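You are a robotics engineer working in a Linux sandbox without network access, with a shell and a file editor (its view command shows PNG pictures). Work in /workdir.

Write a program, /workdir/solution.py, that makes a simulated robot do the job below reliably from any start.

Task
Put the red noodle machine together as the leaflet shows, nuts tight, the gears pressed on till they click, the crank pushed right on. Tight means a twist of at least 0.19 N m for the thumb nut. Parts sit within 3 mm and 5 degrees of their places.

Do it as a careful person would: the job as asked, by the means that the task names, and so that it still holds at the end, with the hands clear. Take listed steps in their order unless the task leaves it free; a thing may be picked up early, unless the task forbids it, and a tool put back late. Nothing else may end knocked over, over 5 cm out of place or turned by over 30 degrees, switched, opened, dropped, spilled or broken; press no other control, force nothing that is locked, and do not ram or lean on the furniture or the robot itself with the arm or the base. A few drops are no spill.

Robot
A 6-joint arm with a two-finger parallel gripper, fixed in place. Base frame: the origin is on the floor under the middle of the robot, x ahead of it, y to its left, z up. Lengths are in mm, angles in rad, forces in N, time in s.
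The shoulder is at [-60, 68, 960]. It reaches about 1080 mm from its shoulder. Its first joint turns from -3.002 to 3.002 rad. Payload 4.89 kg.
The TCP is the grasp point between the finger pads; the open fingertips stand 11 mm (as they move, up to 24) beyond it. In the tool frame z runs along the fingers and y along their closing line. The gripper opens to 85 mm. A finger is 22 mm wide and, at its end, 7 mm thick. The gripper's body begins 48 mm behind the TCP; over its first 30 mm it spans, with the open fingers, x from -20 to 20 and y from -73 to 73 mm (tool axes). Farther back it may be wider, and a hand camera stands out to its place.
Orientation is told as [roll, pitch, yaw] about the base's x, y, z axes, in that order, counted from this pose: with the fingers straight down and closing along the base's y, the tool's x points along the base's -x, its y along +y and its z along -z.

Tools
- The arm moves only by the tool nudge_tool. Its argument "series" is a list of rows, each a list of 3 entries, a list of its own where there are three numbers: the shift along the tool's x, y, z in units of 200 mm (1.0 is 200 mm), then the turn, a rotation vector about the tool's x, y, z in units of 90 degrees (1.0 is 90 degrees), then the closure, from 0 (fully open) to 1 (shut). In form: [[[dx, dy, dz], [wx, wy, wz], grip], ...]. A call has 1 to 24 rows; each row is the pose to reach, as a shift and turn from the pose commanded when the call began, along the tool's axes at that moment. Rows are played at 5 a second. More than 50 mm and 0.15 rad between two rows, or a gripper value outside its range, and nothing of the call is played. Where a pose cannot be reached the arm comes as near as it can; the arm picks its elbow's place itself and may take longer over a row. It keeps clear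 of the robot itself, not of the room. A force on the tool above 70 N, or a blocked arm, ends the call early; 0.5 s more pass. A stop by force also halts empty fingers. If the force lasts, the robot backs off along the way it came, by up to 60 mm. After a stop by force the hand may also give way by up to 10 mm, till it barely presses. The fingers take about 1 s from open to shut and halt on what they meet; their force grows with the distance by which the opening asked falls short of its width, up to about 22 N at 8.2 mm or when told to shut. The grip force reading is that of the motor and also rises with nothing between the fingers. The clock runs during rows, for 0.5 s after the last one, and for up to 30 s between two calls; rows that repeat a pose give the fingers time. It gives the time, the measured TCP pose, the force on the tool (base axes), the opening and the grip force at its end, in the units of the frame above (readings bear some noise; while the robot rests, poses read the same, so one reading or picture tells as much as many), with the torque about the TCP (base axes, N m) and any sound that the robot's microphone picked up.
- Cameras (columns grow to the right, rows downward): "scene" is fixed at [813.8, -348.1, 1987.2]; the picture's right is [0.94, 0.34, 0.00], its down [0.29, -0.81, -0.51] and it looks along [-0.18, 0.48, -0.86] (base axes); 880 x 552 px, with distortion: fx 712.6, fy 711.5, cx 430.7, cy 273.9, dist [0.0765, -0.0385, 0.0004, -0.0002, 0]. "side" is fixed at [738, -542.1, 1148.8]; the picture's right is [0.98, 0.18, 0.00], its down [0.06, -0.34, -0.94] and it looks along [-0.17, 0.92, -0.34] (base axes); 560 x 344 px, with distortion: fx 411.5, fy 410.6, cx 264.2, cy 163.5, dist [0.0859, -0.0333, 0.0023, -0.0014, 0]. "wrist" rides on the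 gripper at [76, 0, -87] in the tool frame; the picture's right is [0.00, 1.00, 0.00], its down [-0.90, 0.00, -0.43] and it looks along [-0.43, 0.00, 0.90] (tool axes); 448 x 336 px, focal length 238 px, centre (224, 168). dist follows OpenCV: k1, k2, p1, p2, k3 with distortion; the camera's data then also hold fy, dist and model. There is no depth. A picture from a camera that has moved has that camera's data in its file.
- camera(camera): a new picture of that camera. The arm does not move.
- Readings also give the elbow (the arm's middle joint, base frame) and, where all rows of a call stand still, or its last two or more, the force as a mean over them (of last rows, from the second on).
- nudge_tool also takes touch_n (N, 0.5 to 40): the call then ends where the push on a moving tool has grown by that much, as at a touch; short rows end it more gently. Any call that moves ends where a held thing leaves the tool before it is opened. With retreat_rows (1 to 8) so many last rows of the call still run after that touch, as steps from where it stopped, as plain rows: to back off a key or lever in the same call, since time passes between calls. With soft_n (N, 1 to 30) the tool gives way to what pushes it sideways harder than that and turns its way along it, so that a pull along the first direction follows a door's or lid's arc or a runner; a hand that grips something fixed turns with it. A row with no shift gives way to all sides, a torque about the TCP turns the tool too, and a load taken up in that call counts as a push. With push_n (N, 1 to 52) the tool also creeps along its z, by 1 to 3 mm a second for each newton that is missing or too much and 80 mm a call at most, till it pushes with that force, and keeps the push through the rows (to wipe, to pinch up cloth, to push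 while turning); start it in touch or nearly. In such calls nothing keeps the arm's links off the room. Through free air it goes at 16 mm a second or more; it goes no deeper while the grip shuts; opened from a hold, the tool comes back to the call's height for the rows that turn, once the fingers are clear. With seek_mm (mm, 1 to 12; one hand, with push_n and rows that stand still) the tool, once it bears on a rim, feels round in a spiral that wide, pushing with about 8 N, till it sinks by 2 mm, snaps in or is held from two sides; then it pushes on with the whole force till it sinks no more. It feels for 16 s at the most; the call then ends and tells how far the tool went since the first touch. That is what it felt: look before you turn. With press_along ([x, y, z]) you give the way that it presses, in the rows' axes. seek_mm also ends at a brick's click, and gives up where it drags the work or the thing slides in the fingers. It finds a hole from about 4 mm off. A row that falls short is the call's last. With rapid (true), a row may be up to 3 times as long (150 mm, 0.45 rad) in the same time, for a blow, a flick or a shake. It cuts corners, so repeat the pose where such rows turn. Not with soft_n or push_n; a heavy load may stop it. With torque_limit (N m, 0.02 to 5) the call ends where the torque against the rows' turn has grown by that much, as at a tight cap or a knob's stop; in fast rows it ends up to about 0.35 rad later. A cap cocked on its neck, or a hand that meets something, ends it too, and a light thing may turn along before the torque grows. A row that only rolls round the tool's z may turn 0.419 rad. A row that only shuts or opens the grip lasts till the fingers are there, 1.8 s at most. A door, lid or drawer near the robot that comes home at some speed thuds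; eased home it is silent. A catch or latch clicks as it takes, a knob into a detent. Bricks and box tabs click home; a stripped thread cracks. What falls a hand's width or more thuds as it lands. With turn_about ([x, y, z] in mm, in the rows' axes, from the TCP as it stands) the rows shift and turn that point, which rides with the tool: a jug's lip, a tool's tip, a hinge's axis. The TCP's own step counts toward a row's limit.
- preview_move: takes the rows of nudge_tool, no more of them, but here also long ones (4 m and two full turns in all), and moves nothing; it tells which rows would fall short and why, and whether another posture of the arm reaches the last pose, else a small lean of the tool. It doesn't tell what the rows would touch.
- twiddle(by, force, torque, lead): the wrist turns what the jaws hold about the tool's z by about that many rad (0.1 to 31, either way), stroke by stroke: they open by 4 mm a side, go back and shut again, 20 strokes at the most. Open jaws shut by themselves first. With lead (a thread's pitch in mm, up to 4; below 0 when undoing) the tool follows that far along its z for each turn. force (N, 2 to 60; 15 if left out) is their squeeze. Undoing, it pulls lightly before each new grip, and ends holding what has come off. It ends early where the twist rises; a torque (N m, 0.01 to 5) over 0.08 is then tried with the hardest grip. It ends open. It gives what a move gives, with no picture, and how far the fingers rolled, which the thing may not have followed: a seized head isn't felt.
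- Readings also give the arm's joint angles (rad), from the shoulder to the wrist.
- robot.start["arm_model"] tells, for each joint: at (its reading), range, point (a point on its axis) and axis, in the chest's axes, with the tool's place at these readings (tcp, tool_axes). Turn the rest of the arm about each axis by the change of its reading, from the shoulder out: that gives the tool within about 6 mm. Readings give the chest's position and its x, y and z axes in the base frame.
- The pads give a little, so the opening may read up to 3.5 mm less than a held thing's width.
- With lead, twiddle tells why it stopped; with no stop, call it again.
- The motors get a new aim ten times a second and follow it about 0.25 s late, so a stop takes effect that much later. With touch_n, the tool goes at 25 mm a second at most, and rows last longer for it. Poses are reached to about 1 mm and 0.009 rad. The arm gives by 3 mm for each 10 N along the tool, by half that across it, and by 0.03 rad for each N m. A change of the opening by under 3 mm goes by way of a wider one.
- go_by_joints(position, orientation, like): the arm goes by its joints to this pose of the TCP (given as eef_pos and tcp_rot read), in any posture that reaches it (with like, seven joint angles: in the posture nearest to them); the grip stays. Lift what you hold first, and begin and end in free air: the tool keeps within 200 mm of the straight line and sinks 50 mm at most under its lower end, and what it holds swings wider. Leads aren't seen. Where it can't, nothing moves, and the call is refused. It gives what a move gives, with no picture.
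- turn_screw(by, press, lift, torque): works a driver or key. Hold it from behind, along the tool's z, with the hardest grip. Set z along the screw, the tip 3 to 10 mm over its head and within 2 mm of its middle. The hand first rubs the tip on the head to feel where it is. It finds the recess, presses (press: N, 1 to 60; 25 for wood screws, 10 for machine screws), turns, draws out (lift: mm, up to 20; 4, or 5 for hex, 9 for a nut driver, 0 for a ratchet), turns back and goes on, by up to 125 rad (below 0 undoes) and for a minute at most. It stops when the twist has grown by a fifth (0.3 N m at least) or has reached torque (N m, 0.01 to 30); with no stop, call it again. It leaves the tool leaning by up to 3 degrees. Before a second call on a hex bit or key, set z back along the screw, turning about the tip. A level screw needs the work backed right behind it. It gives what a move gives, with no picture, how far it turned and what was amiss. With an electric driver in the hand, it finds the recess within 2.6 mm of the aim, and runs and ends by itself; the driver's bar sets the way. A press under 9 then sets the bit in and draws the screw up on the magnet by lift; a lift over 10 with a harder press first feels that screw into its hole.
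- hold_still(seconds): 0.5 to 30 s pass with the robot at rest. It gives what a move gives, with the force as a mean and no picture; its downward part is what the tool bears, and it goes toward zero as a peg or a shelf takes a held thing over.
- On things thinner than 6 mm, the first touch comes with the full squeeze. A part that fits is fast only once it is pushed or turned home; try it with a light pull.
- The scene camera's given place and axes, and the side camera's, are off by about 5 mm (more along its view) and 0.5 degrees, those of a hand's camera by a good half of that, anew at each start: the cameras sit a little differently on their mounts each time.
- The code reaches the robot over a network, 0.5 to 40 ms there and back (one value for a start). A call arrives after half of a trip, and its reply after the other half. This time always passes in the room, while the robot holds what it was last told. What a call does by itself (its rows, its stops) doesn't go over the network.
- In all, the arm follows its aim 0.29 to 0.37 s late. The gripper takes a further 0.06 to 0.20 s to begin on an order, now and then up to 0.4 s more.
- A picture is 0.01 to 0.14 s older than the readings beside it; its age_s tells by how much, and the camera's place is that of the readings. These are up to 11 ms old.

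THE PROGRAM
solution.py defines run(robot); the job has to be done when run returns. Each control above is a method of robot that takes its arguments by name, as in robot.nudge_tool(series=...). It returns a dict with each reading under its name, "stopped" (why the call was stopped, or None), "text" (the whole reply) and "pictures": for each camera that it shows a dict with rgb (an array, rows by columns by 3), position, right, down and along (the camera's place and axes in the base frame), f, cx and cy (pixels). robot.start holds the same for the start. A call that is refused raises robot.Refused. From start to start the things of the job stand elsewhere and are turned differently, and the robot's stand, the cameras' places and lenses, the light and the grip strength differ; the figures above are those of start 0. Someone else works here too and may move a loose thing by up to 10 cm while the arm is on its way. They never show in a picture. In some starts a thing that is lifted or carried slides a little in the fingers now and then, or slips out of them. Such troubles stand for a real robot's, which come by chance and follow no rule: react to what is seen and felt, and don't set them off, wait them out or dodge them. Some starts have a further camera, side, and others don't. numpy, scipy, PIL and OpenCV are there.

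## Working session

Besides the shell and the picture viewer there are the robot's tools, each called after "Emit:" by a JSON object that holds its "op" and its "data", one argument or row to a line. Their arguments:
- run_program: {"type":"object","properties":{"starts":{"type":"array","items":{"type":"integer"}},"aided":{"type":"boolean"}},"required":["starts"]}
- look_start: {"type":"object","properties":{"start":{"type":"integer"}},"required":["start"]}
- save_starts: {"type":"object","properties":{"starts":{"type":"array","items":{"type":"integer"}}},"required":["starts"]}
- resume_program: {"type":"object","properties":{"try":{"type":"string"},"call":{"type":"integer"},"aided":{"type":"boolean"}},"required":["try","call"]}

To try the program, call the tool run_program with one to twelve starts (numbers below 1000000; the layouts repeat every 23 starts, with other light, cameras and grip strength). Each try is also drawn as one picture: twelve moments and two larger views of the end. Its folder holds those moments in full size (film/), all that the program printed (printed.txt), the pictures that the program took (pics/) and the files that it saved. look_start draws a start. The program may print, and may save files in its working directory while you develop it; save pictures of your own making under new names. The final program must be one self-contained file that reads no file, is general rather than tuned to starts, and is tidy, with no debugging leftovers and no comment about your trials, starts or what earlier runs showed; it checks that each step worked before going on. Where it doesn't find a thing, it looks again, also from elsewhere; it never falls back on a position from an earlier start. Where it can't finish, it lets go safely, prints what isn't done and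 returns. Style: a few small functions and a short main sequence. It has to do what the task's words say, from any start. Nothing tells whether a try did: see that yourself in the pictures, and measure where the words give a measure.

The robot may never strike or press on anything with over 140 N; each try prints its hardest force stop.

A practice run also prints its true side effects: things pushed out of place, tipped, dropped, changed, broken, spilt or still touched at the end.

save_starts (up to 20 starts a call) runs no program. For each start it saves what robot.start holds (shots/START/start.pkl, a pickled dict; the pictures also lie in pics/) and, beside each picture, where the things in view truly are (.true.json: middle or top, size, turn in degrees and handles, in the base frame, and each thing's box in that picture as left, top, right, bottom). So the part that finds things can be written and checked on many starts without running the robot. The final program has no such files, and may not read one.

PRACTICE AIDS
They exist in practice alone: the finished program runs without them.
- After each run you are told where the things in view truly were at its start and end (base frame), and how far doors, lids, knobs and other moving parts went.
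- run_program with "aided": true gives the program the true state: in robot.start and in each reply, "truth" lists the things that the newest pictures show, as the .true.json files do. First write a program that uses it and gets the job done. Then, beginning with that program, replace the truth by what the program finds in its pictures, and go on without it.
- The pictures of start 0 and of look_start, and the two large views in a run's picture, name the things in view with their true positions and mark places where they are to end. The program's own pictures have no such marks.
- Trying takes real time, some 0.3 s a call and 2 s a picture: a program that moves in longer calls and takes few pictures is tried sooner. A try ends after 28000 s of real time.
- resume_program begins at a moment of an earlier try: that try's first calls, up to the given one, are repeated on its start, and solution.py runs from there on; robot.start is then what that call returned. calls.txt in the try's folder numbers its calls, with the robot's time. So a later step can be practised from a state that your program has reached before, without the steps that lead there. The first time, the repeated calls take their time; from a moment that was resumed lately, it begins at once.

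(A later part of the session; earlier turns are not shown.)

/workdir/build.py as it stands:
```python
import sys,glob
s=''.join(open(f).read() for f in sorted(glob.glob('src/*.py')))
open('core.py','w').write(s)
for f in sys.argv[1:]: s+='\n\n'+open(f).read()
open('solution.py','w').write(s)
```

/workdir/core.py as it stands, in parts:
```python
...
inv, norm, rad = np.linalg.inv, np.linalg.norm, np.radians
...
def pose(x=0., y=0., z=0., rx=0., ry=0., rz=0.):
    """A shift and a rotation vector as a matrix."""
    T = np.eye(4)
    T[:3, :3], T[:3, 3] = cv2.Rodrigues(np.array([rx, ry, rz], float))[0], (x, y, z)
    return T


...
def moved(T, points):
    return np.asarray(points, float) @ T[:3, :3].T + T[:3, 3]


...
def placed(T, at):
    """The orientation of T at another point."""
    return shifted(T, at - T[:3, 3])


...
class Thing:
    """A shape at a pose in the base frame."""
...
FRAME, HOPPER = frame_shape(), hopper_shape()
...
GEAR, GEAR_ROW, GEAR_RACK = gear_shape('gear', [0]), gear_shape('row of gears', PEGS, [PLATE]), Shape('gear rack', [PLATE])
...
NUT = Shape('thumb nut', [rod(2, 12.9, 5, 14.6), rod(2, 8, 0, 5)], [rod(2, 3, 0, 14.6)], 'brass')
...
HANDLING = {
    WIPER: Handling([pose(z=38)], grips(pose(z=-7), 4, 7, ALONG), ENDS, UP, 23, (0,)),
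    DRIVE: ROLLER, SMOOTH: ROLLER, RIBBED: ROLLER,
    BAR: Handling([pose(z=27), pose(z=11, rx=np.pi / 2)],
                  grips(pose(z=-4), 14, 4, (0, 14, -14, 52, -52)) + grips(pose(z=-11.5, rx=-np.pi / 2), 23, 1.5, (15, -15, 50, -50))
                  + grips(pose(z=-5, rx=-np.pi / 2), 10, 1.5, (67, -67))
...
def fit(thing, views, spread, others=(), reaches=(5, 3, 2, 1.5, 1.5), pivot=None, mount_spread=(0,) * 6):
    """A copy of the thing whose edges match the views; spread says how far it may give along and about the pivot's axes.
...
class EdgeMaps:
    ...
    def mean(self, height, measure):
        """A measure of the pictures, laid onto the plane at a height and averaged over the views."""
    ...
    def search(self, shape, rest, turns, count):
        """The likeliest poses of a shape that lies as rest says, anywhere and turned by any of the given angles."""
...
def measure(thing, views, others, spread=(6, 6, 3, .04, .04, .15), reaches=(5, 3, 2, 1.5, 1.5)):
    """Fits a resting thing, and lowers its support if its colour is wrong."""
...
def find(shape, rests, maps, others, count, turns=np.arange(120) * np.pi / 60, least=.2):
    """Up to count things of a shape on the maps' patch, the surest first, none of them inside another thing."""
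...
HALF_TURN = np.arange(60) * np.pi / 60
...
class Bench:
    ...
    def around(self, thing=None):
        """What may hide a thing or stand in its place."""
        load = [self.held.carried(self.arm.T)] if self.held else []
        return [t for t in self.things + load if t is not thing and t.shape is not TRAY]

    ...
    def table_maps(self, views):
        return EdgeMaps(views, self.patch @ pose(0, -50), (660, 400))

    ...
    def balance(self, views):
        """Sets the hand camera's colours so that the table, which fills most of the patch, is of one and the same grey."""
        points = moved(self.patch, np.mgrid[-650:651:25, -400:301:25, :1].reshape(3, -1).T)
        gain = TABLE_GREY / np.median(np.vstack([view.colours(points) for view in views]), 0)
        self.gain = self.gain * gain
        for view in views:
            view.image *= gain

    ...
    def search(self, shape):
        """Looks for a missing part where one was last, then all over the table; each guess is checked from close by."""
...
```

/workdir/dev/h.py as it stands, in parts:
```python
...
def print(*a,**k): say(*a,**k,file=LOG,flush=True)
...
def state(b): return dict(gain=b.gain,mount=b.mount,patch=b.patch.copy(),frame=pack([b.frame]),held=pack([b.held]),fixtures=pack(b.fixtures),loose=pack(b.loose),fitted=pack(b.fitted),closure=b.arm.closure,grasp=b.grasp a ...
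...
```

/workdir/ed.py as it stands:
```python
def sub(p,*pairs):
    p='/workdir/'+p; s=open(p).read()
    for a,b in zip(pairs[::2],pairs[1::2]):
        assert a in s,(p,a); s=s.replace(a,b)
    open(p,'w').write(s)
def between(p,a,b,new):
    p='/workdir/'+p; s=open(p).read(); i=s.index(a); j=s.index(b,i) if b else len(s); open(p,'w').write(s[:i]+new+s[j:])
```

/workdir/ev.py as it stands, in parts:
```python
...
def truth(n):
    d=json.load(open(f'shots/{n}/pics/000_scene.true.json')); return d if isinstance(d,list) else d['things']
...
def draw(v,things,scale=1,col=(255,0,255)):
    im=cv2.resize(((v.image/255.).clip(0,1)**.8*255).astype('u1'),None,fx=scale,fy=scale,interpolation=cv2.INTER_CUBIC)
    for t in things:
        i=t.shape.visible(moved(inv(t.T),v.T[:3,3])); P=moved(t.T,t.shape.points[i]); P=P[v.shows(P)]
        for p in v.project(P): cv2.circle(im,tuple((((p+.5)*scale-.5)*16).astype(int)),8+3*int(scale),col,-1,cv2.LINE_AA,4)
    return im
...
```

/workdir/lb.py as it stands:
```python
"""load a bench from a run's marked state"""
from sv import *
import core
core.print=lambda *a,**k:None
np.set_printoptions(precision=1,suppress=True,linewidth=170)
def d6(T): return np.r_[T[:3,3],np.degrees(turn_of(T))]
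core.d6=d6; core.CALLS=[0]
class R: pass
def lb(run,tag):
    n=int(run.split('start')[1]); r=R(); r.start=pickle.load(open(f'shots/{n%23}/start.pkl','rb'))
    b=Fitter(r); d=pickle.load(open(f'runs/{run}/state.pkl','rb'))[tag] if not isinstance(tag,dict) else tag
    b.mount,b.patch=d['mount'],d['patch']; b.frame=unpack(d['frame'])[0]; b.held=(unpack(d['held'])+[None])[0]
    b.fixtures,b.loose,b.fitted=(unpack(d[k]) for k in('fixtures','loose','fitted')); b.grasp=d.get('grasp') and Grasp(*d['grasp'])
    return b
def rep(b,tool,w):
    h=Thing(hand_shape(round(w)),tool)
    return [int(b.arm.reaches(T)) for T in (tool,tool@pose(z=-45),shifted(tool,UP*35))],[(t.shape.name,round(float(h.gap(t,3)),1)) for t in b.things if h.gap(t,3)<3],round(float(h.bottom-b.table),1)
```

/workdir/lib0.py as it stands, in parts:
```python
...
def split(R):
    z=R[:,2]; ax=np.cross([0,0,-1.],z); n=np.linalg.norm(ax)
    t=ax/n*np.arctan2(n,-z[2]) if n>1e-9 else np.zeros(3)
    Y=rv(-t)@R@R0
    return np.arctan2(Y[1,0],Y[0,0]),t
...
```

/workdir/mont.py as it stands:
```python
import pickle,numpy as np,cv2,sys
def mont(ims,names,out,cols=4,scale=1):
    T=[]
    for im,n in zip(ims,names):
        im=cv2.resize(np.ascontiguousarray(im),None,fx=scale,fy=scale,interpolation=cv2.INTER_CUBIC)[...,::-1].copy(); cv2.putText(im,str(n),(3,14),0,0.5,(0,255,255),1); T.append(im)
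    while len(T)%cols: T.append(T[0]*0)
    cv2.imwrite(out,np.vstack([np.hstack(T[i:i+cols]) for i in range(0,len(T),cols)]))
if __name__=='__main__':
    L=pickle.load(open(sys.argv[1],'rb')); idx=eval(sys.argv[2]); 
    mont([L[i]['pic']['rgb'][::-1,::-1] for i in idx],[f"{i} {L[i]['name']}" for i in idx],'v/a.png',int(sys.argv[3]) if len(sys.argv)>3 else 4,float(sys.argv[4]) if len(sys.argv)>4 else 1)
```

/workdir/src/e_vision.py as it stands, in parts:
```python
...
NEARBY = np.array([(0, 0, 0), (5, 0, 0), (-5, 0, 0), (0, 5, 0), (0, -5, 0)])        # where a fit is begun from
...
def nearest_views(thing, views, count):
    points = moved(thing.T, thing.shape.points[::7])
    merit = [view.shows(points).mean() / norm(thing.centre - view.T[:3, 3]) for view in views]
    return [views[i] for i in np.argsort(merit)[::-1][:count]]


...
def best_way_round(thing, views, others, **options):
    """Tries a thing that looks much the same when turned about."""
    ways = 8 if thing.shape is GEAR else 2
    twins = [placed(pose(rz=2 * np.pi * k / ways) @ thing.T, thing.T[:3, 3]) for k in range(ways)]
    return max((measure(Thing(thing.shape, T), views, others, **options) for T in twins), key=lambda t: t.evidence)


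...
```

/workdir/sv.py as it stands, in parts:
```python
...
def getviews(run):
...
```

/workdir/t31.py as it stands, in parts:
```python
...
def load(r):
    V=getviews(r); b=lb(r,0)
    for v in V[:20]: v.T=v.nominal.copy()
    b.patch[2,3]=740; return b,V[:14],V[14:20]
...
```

```bash
cd /workdir && cat > t40.py <<'E'
from lb import *
import glob
def quick(r):
    V=getviews(r)[:20]; b=lb(r,0)
    if r=='020_start30': b.mount=pose(-1.5,3.6,5.8); b.patch[2,3]=740; t=[t for t in truth(7) if t['name']=='machine frame'][0]; T=pose(rz=rad(t['yaw'])); b.frame=Thing(FRAME,placed(T,np.array(t['centre'])-moved(T,(-16,0,68))))
    for v in V: v.T=v.nominal@b.mount
    if r=='020_start30': b.frame=fit(b.frame,V,(1,1,1,.003,.003,.01),mount_spread=(2,2,3,.005,.005,.005))
    b.balance(V[:14]); b.fixtures=b.fixtures[:1]; b.loose=[]; return b,V[:14]
if __name__=='__main__':
  for r in [x[5:] for g in sys.argv[1:] for x in sorted(glob.glob('runs/'+g))]:
    b,V=quick(r); n=int(r.split('start')[1]); g=np.mean([q['centre'] for q in truth(n%23) if q['name']=='gear'],0); cy=[t['yaw'] for t in truth(n%23) if t['name']=='crank'][0]
    T=pose(rz=rad(cy+90)); T=placed(T,g-moved(T,(6,0,0))); maps=b.table_maps(V); t=measure(Thing(GEAR_ROW,T),V,b.around())
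    G=maps.search(GEAR_ROW,pose(z=25),HALF_TURN,24); k=np.argmin([norm(x.centre-t.centre) for x in G])
    print(n,'true %.2f %d'%(t.support,t.evidence),(t.T-T)[:3,3].round(),'guess',k,d6(inv(T)@G[k].T).round()[[0,1,5]],[(d6(inv(T)@t.T).round()[[0,1,2,5]].tolist(),float(round(t.support,2)),round(t.evidence)) for t in find(GEAR_ROW,[pose(z=25)],maps,b.around(),2,HALF_TURN,least=0)],flush=True)
E
export OMP_NUM_THREADS=1 OPENBLAS_NUM_THREADS=1; (python3 t40.py "020_start3[0357]" "020_start24" > o1.txt 2>&1 &  python3 t40.py "017_start[24]*" > o2.txt 2>&1; wait); cat o1.txt o2.txt | cut -c1-220
```

```text
30 true 0.42 469 [ 1. -1. -1.] guess 0 [   5.    3. -178.] [([619.0, -157.0, -9.0, -91.0], 0.09, 12), ([110.0, -217.0, -10.0, 157.0], 0.11, -109)]
33 true 0.49 698 [ 0. -0. -0.] guess 0 [-0. -1.  1.] [([-0.0, -0.0, -0.0, 0.0], 0.49, 697), ([733.0, 277.0, -2.0, 93.0], 0.1, -201)]
35 true 0.43 623 [-0.  1.  0.] guess 0 [1. 0. 0.] [([0.0, 1.0, 0.0, -0.0], 0.43, 627), ([124.0, -27.0, -2.0, 0.0], 0.14, 201)]
37 true 0.41 527 [ 0. -0. -1.] guess 0 [   7.   -1. -179.] [([746.0, 371.0, -0.0, -147.0], 0.09, -183)]
24 true 0.34 363 [ 0.  0. -1.] guess 0 [2. 1. 1.] [([1.0, -1.0, -1.0, 0.0], 0.3, 300), ([655.0, -8.0, 4.0, 88.0], 0.13, -181)]
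23 true 0.39 563 [ 0. -0. -1.] guess 0 [2. 2. 2.] [([-0.0, -0.0, -1.0, 0.0], 0.39, 569), ([799.0, 315.0, -0.0, 93.0], 0.07, -132)]
25 true 0.39 451 [ 1. -1. -1.] guess 0 [ 1. -2.  2.] [([-1.0, -1.0, -1.0, -0.0], 0.39, 450), ([648.0, -8.0, 5.0, 89.0], 0.09, -13)]
40 true 0.45 559 [ 0.  1. -0.] guess 0 [-0.  0.  0.] [([1.0, -0.0, -0.0, -0.0], 0.45, 561), ([813.0, 309.0, -0.0, 86.0], 0.09, -128)]
43 true 0.37 521 [-0.  0.  1.] guess 0 [ 5. -0. -0.] [([1.0, 0.0, 0.0, 0.0], 0.36, 441), ([168.0, -100.0, -3.0, -57.0], 0.09, 28)]
45 true 0.29 215 [-0.  0. -1.] guess 0 [5. 1. 3.] [([0.0, 0.0, -1.0, 0.0], 0.28, 214), ([576.0, 43.0, 2.0, 90.0], 0.11, -165)]
```

```bash
cd /workdir; python3 - <<'E'
from ed import *
between('src/e_vision.py','def best_way_round','def find(','''def best_way_round(thing, views, others):
    """Tries a thing that looks much the same when turned about, from places nearby."""
    ways = 4 if thing.shape is GEAR else 2
    twins = [placed(pose(rz=2 * np.pi * k / ways) @ thing.T, thing.T[:3, 3]) for k in range(ways)]
    tries = [measure(Thing(thing.shape, T @ pose(*by)), views, others, reaches=(5, 2.5, 1.5)) for T in twins for by in NEARBY]
    return measure(max(tries, key=lambda t: t.evidence), views, others, reaches=(3, 2, 1.5, 1.5))


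''')
E
python3 build.py; export OMP_NUM_THREADS=1 OPENBLAS_NUM_THREADS=1; (python3 t40.py "020_start3[07]" > o1.txt 2>&1 &  python3 t40.py "017_start45" 020_start24 > o2.txt 2>&1; wait); cat o1.txt o2.txt | cut -c1-220; cat > t41.py <<'E'
from t40 import *
from mont import mont
b,V=quick('020_start35'); maps=b.table_maps(V); S=pickle.load(open('runs/020_start35/state.pkl','rb'))
print([(d6(inv(b.patch)@t.T).round()[[0,1,2,5]].tolist(),float(round(t.support,2)),round(t.evidence)) for t in find(TRAY,[pose()],maps,b.machine,4,HALF_TURN,least=0)])
N=find(NUT,HANDLING[NUT].rests,maps,b.around(),6,least=0); print([(d6(inv(b.patch)@t.T).round()[[0,1,2]].tolist(),float(round(t.support,2)),round(t.evidence)) for t in N])
t=Thing(NUT,b.patch@pose(-311,175,4)); ims=[draw(v,N,.9)[::-1,::-1] for v in nearest_views(t,V,3)]; mont(ims,[0,1,2],'v/a.png',3,1)
E
python3 t41.py
```

```text
30 true 0.42 469 [ 1. -1. -1.] guess 0 [   5.    3. -178.] [([613.0, -150.0, -9.0, 88.0], 0.03, 47), ([110.0, -218.0, -11.0, -23.0], 0.08, -78)]
37 true 0.41 527 [ 0. -0. -1.] guess 0 [   7.   -1. -179.] [([750.0, 380.0, -0.0, 32.0], 0.07, -140)]
45 true 0.29 215 [-0.  0. -1.] guess 0 [5. 1. 3.] [([0.0, 0.0, -1.0, 0.0], 0.29, 214), ([576.0, 43.0, 2.0, 90.0], 0.11, -155)]
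24 true 0.34 363 [ 0.  0. -1.] guess 0 [2. 1. 1.] [([1.0, -1.0, -1.0, 0.0], 0.3, 301), ([662.0, -9.0, 5.0, 88.0], 0.1, -147)]
[([294.0, 27.0, 2.0, 95.0], 0.21, 276), ([-330.0, 22.0, 0.0, -90.0], 0.12, 330)]
[([-400.0, 106.0, 4.0], 0.63, 141), ([-360.0, 211.0, 0.0], 0.51, 83), ([-111.0, 168.0, 1.0], 0.45, 132), ([-312.0, 175.0, 4.0], 0.16, 105), ([-486.0, -13.0, -1.0], 0.22, -35), ([284.0, 24.0, 5.0], 0.2, -35)]
```

View /workdir/v/a.png

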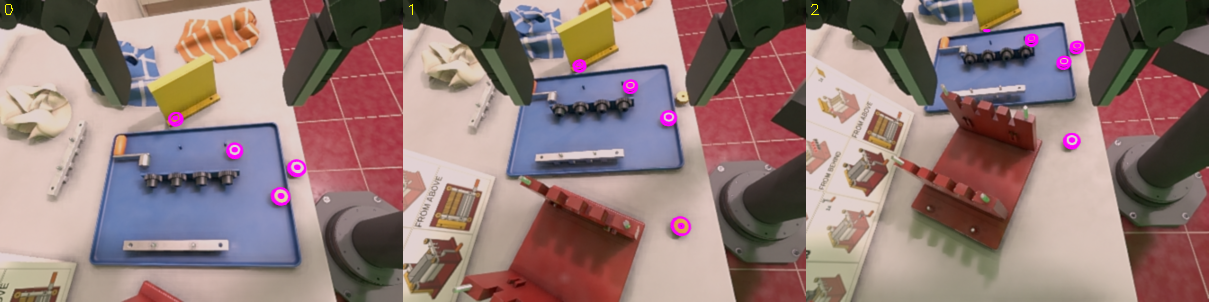

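```bash
cd /workdir && ls && wc -l src/*.py
```

```text
D.pkl
K0.pkl
K1.pkl
K15.pkl
K17.pkl
K2.pkl
K20.pkl
K22.pkl
K7.pkl
K9.pkl
R.pkl
ba.py
build.py
core.py
dev
ed.py
ev.py
explore.py
frame19.pkl
full.txt
geo.py
lb.py
lib0.py
log.txt
mk.py
models.py
mont.py
n14.pkl
o1.txt
o2.txt
pics
r9.sh
rect.py
runs
shots
sm.sh
solution.py
src
src_old1
src_old2
st.py
start0
sv.py
t1.py
t10.py
t11.py
t12.py
t13.py
t14.py
t15.py
t16.py
t17.py
t18.py
t19.py
t2.py
t20.py
t21.py
t22.py
t23.py
t24.py
t25.py
t26.py
t27.py
t28.py
t29.py
t3.py
t30.py
t31.py
t32.py
t33.py
t34.py
t35.py
t36.py
t37.py
t38.py
t39.py
t4.py
t40.py
t41.py
t5.py
t6.py
t7.py
t8.py
t9.py
tb.py
v
views.pkl
vis.py
z.py
  176 src/a_geom.py
   58 src/b_parts.py
  151 src/c_arm.py
   55 src/d_handling.py
  270 src/e_vision.py
  213 src/f_bench.py
  105 src/g_plan.py
  276 src/h_job.py
   12 src/i_main.py
 1316 total
```

```bash
cd /workdir && cat src/a_geom.py src/b_parts.py
```

```text
"""Puts the noodle machine together, step by step as its leaflet shows.

Every part has a small solid model. The hand camera finds a part by matching the model's edges, measures it
again in the fingers, and the arm then feels it into its place. Poses are 4x4 matrices; mm, rad, N.
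"""
import itertools
from collections import namedtuple
from functools import lru_cache

import cv2
import numpy as np
from scipy.spatial.transform import Rotation

inv, norm, rad = np.linalg.inv, np.linalg.norm, np.radians
UP = np.array([0., 0., 1.])


class Trouble(Exception):
    """A step that could not be done."""


# ---------------------------------------------------------------- poses and solids

def pose(x=0., y=0., z=0., rx=0., ry=0., rz=0.):
    """A shift and a rotation vector as a matrix."""
    T = np.eye(4)
    T[:3, :3], T[:3, 3] = cv2.Rodrigues(np.array([rx, ry, rz], float))[0], (x, y, z)
    return T


def turn_of(T):
    return Rotation.from_matrix(T[:3, :3]).as_rotvec()


def yaw_of(T):
    return np.arctan2(T[1, 0], T[0, 0])


def moved(T, points):
    return np.asarray(points, float) @ T[:3, :3].T + T[:3, 3]


def shifted(T, by):
    return pose(*by) @ T


def placed(T, at):
    """The orientation of T at another point."""
    return shifted(T, at - T[:3, 3])


def unit(v):
    return v / np.maximum(norm(v, axis=-1, keepdims=True), 1e-9)


def wrap(angle):
    return (angle + np.pi) % (2 * np.pi) - np.pi


def prism(axis, outline, start, end):
    return np.array([np.insert(np.array(outline, float), axis, c, axis=1) for c in (start, end)])


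def box(x0, x1, y0, y1, z0, z1):
    return prism(2, [(x0, y0), (x1, y0), (x1, y1), (x0, y1)], z0, z1)


def rod(axis, radius, start, end, centre=(0, 0)):
    a = np.arange(20) * np.pi / 10
    return prism(axis, np.c_[np.cos(a), np.sin(a)] * radius + centre, start, end)


def faces(solid):
    """Outward normals and offsets of a prism's sides and of its two ends."""
    a, b = solid
    cap = np.cross(a[1] - a[0], a[2] - a[1])
    normals = unit(np.vstack([np.cross(np.roll(a, -1, 0) - a, b - a), cap, cap]))
    on = np.vstack([a, a[0], b[0]])
    normals *= np.sign(np.sum(normals * (on - solid.mean((0, 1))), 1))[:, None]
    return normals, np.sum(normals * on, 1)


def edge_samples(solid, gap, hole):
    """Rows of (point, direction, normal, other normal) along a prism's edges; a hole has only its two rims."""
    normals, n = faces(solid)[0], solid.shape[1]
    for i in range(n):
        j = (i + 1) % n
        lines = [(solid[0, i], solid[0, j], n), (solid[1, i], solid[1, j], n + 1), (solid[0, i], solid[1, i], (i - 1) % n)]
        for a, b, other in lines[:2 if hole else 3]:
            count = int(norm(b - a) / gap + .6) or int(n > 8 and i % 2 == 0)
            for t in (np.arange(count) + .5) / max(count, 1):
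                yield a + t * (b - a), unit(b - a), normals[other if hole else i], normals[other]


class Shape:
    """A union of convex prisms, with points along its edges, and points inside its first prism to judge its colour by."""

    def __init__(self, name, solids, holes=(), colour=None, gap=2.):
        self.name, self.colour = name, colour
        self.planes = [faces(s) for s in solids]
        self.corners = np.vstack([s.reshape(-1, 3) for s in solids])
        self.centre = (self.corners.min(0) + self.corners.max(0)) / 2
        self.radius = norm(self.corners - self.centre, axis=1).max()
        bulk = np.array([np.ptp(s.reshape(-1, 3), axis=0).prod() for s in solids])
        self.inner = np.vstack([s.mean((0, 1)) * (1 - k) + s.reshape(-1, 3) * k
                                for s, b in zip(solids, bulk) if abs(b - bulk[0]) < 1 for k in (.4, .7)])
        rows = [r for s in solids for r in edge_samples(s, gap, False)]
        rims = [r for s in holes for r in edge_samples(s, gap, True)]
        p, t, n1, n2 = np.array(rows + rims).transpose(1, 0, 2)
        rim, sharp = np.arange(len(p)) >= len(rows), np.sum(n1 * n2, 1) < .85
        filled = sum(1 * (self.distance(p + .05 * (a * n1 + b * n2)) < 0) for a, b in ((1, 1), (1, -1), (-1, 1)))
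        real = rim | np.where(sharp, filled % 2 == 0, self.distance(p + .05 * n1) > 0)
        self.points, self.along, self.n1, self.n2, self.sharp = (v[real] for v in (p, t, n1, n2, sharp | rim))

    def distance(self, points):
        """About how far each point is outside the shape; negative inside."""
        return np.min([(points @ n.T - d).max(1) for n, d in self.planes], 0)

    def hides(self, eye, points):
        hidden = np.zeros(len(points), bool)
        for n, d in self.planes:
            slope = (eye - points) @ n.T
            t = (d - .15 - points @ n.T) / np.where(abs(slope) < 1e-9, 1e-9, slope)
            hidden |= np.where(slope < 0, t, 0).max(1) < np.where(slope >= 0, t, 1).min(1)
        return hidden

    def visible(self, eye):
        a, b = (np.sum((eye - self.points) * n, 1) > 0 for n in (self.n1, self.n2))
        i = np.flatnonzero((a ^ b) | (self.sharp & a & b))
        return i[~self.hides(eye, self.points[i])]


class Thing:
    """A shape at a pose in the base frame."""

    def __init__(self, shape, T):
        self.shape, self.T, self.support, self.evidence = shape, T, 0., 0.

    @property
    def centre(self):
        return moved(self.T, self.shape.centre)

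    @property
    def merit(self):
        """How sure a find is, by the share of its edges that were matched and by their number."""
        return self.support + self.evidence / 1500

    @property
    def bottom(self):
        return moved(self.T, self.shape.corners)[:, 2].min()

    def carried(self, T):
        return Thing(self.shape, T @ self.T)

    def distance(self, points):
        return self.shape.distance(moved(inv(self.T), points))

    def gap(self, other, far):
        """About how far the two things are apart, up to far; negative where they overlap."""
        gap = far
        if norm(self.centre - other.centre) > self.shape.radius + other.shape.radius + far:
            return gap
        for a, b in ((self, other), (other, self)):
            points = moved(inv(a.T) @ b.T, b.shape.points)
            near = points[np.all((points > a.shape.corners.min(0) - far) & (points < a.shape.corners.max(0) + far), 1)]
            gap = min(gap, a.shape.distance(near).min(initial=far))
        return gap

    def overlaps(self, other, depth):
        return self.gap(other, 0) < -depth or other.distance(moved(self.T, self.shape.inner)).min() < 1 - depth / 2

    def may_hide(self, other, eye):
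        ray, to = other.centre - eye, self.centre - eye
        return norm(to - ray * np.clip(to @ ray / (ray @ ray), 0, 1)) < self.shape.radius + other.shape.radius


# ---------------------------------------------------------------- the kit

BOTH = (1, -1)
SLOTS = (-47, -17, 17, 47)          # along the frame's y: drive, smooth, ribbed, ribbed
PEGS = (-67.5, -22.5, 22.5, 67.5)    # where the gears hang in their rack
AXLE_Z, WALL_TOP, BAR_TOP, TRAY_FLOOR = 94, 114, 124, 4


def frame_shape():
    """The origin lies on the table midway between the walls; x points to the crank's side."""
    solids = [box(-121, 89, -89, 89, 0, 13)]
    cuts = [-84] + [y + m * 5.55 for y in SLOTS for m in (-1, 1)] + [84]
    for m in BOTH:
        solids += [box(m * 60, m * 74, -84, 84, 14, 89), rod(2, 2.4, 14, 29, (-110, m * 45))]
        for a, b in zip(cuts[::2], cuts[1::2]):
            top = [(b - 1.8 * (b < 84) - .01, WALL_TOP), (a + 1.8 * (a > -84) + .01, WALL_TOP)]
            solids.append(prism(0, [(a, 89), (b, 89), (b, 111), *top, (a, 111)], m * 60, m * 74))
        for n in BOTH:
            solids.append(rod(2, 2.9, WALL_TOP, 136.2, (m * 67, n * 72)))
            solids += [box(m * 54.2, m * 60, n * 47 + k * 2.5, n * 47 + k * 7.3, 42, 67.8) for k in BOTH]
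    return Shape('frame', solids, colour='red', gap=3)


def roller_shape(name, end):
    """The gear's seat is at -x."""
    return Shape(name, [rod(0, 14.1, -58.4, 58.4), rod(0, 5, -76, -58.4), rod(0, 4, -90.3, -76), rod(0, 5, 58.4, end)])


def gear_shape(name, places, rack=()):
    solids = [rod(0, r, a, b, (y, 0)) for y in places for r, a, b in ((15.7, -4.1, 4.1), (9, 4.1, 16.1))]
    return Shape(name, [*solids, *rack], [rod(0, 4, -4.1, 16.1, (y, 0)) for y in places], 'black')


def hopper_shape():
    solids = []
    for m in BOTH:
        solids += [prism(0, [(-13.9, 0), (13.9, 0), (23.8, 40), (-23.8, 40)], m * 55.2, m * 58),
                   prism(0, [(m * 13.9, 0), (m * 23.8, 40), (m * 21.1, 40), (m * 11.2, 0)], -55.2, 55.2),
                   box(m * 58, m * 76.5, -9, 9, 9, 13)]
    return Shape('hopper', solids, [rod(2, 3.8, 9, 13, (m * 67, 0)) for m in BOTH])


FRAME, HOPPER = frame_shape(), hopper_shape()
DRIVE, SMOOTH, RIBBED = roller_shape('drive roller', 100.3), roller_shape('smooth roller', 77.3), roller_shape('ribbed roller', 77.3)
PLATE = box(-9.5, -5, -90, 90, -21, 6.5)
GEAR, GEAR_ROW, GEAR_RACK = gear_shape('gear', [0]), gear_shape('row of gears', PEGS, [PLATE]), Shape('gear rack', [PLATE])
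WIPER = Shape('wiper', [box(-59, 59, -2, 2, -32, 0)], colour='steel')
BAR = Shape('bar', [box(-84, 84, -7, 7, -10, 0)] + [box(x - 4.8, x + 4.8, -6.9, 6.9, -23, -10) for x in SLOTS]
            + [rod(2, 2.6, 0, 10.7, (m * 32, 0)) for m in BOTH], [rod(2, 3.4, -10, 0, (m * 72, 0)) for m in BOTH], 'steel')
NUT = Shape('thumb nut', [rod(2, 12.9, 5, 14.6), rod(2, 8, 0, 5)], [rod(2, 3, 0, 14.6)], 'brass')
GUARD = Shape('guard', [box(-63.8, 63.8, *side) for side in ((3, 17.1, 0, 10), (-.8, 3, 0, 103), (-17.5, -.8, 100, 103))],
              [rod(2, 3.5, 0, 10, (m * 45, 8.3)) for m in BOTH], 'brass')
CRANK = Shape('crank', [rod(0, 10, 0, 20), box(20, 24.8, -9.3, 65.5, -6.6, 6.6), rod(0, 9.9, 25, 69, (58, 0))], [rod(0, 5.3, 0, 20)])
TRAY = Shape('tray', [box(-169.3, 169.3, -121.3, 121.3, 0, 4)] + [box(-166, 166, m * 121.3, m * 126, 0, 11.5) for m in BOTH]
             + [box(m * 169.3, m * 174, -118, 118, 0, 11.5) for m in BOTH], colour='blue', gap=6)
LEAFLET = Shape('leaflet', [prism(0, [(0, 0), (148, 257), (150, 256), (2, 0)], -210, 210)], gap=8)
```

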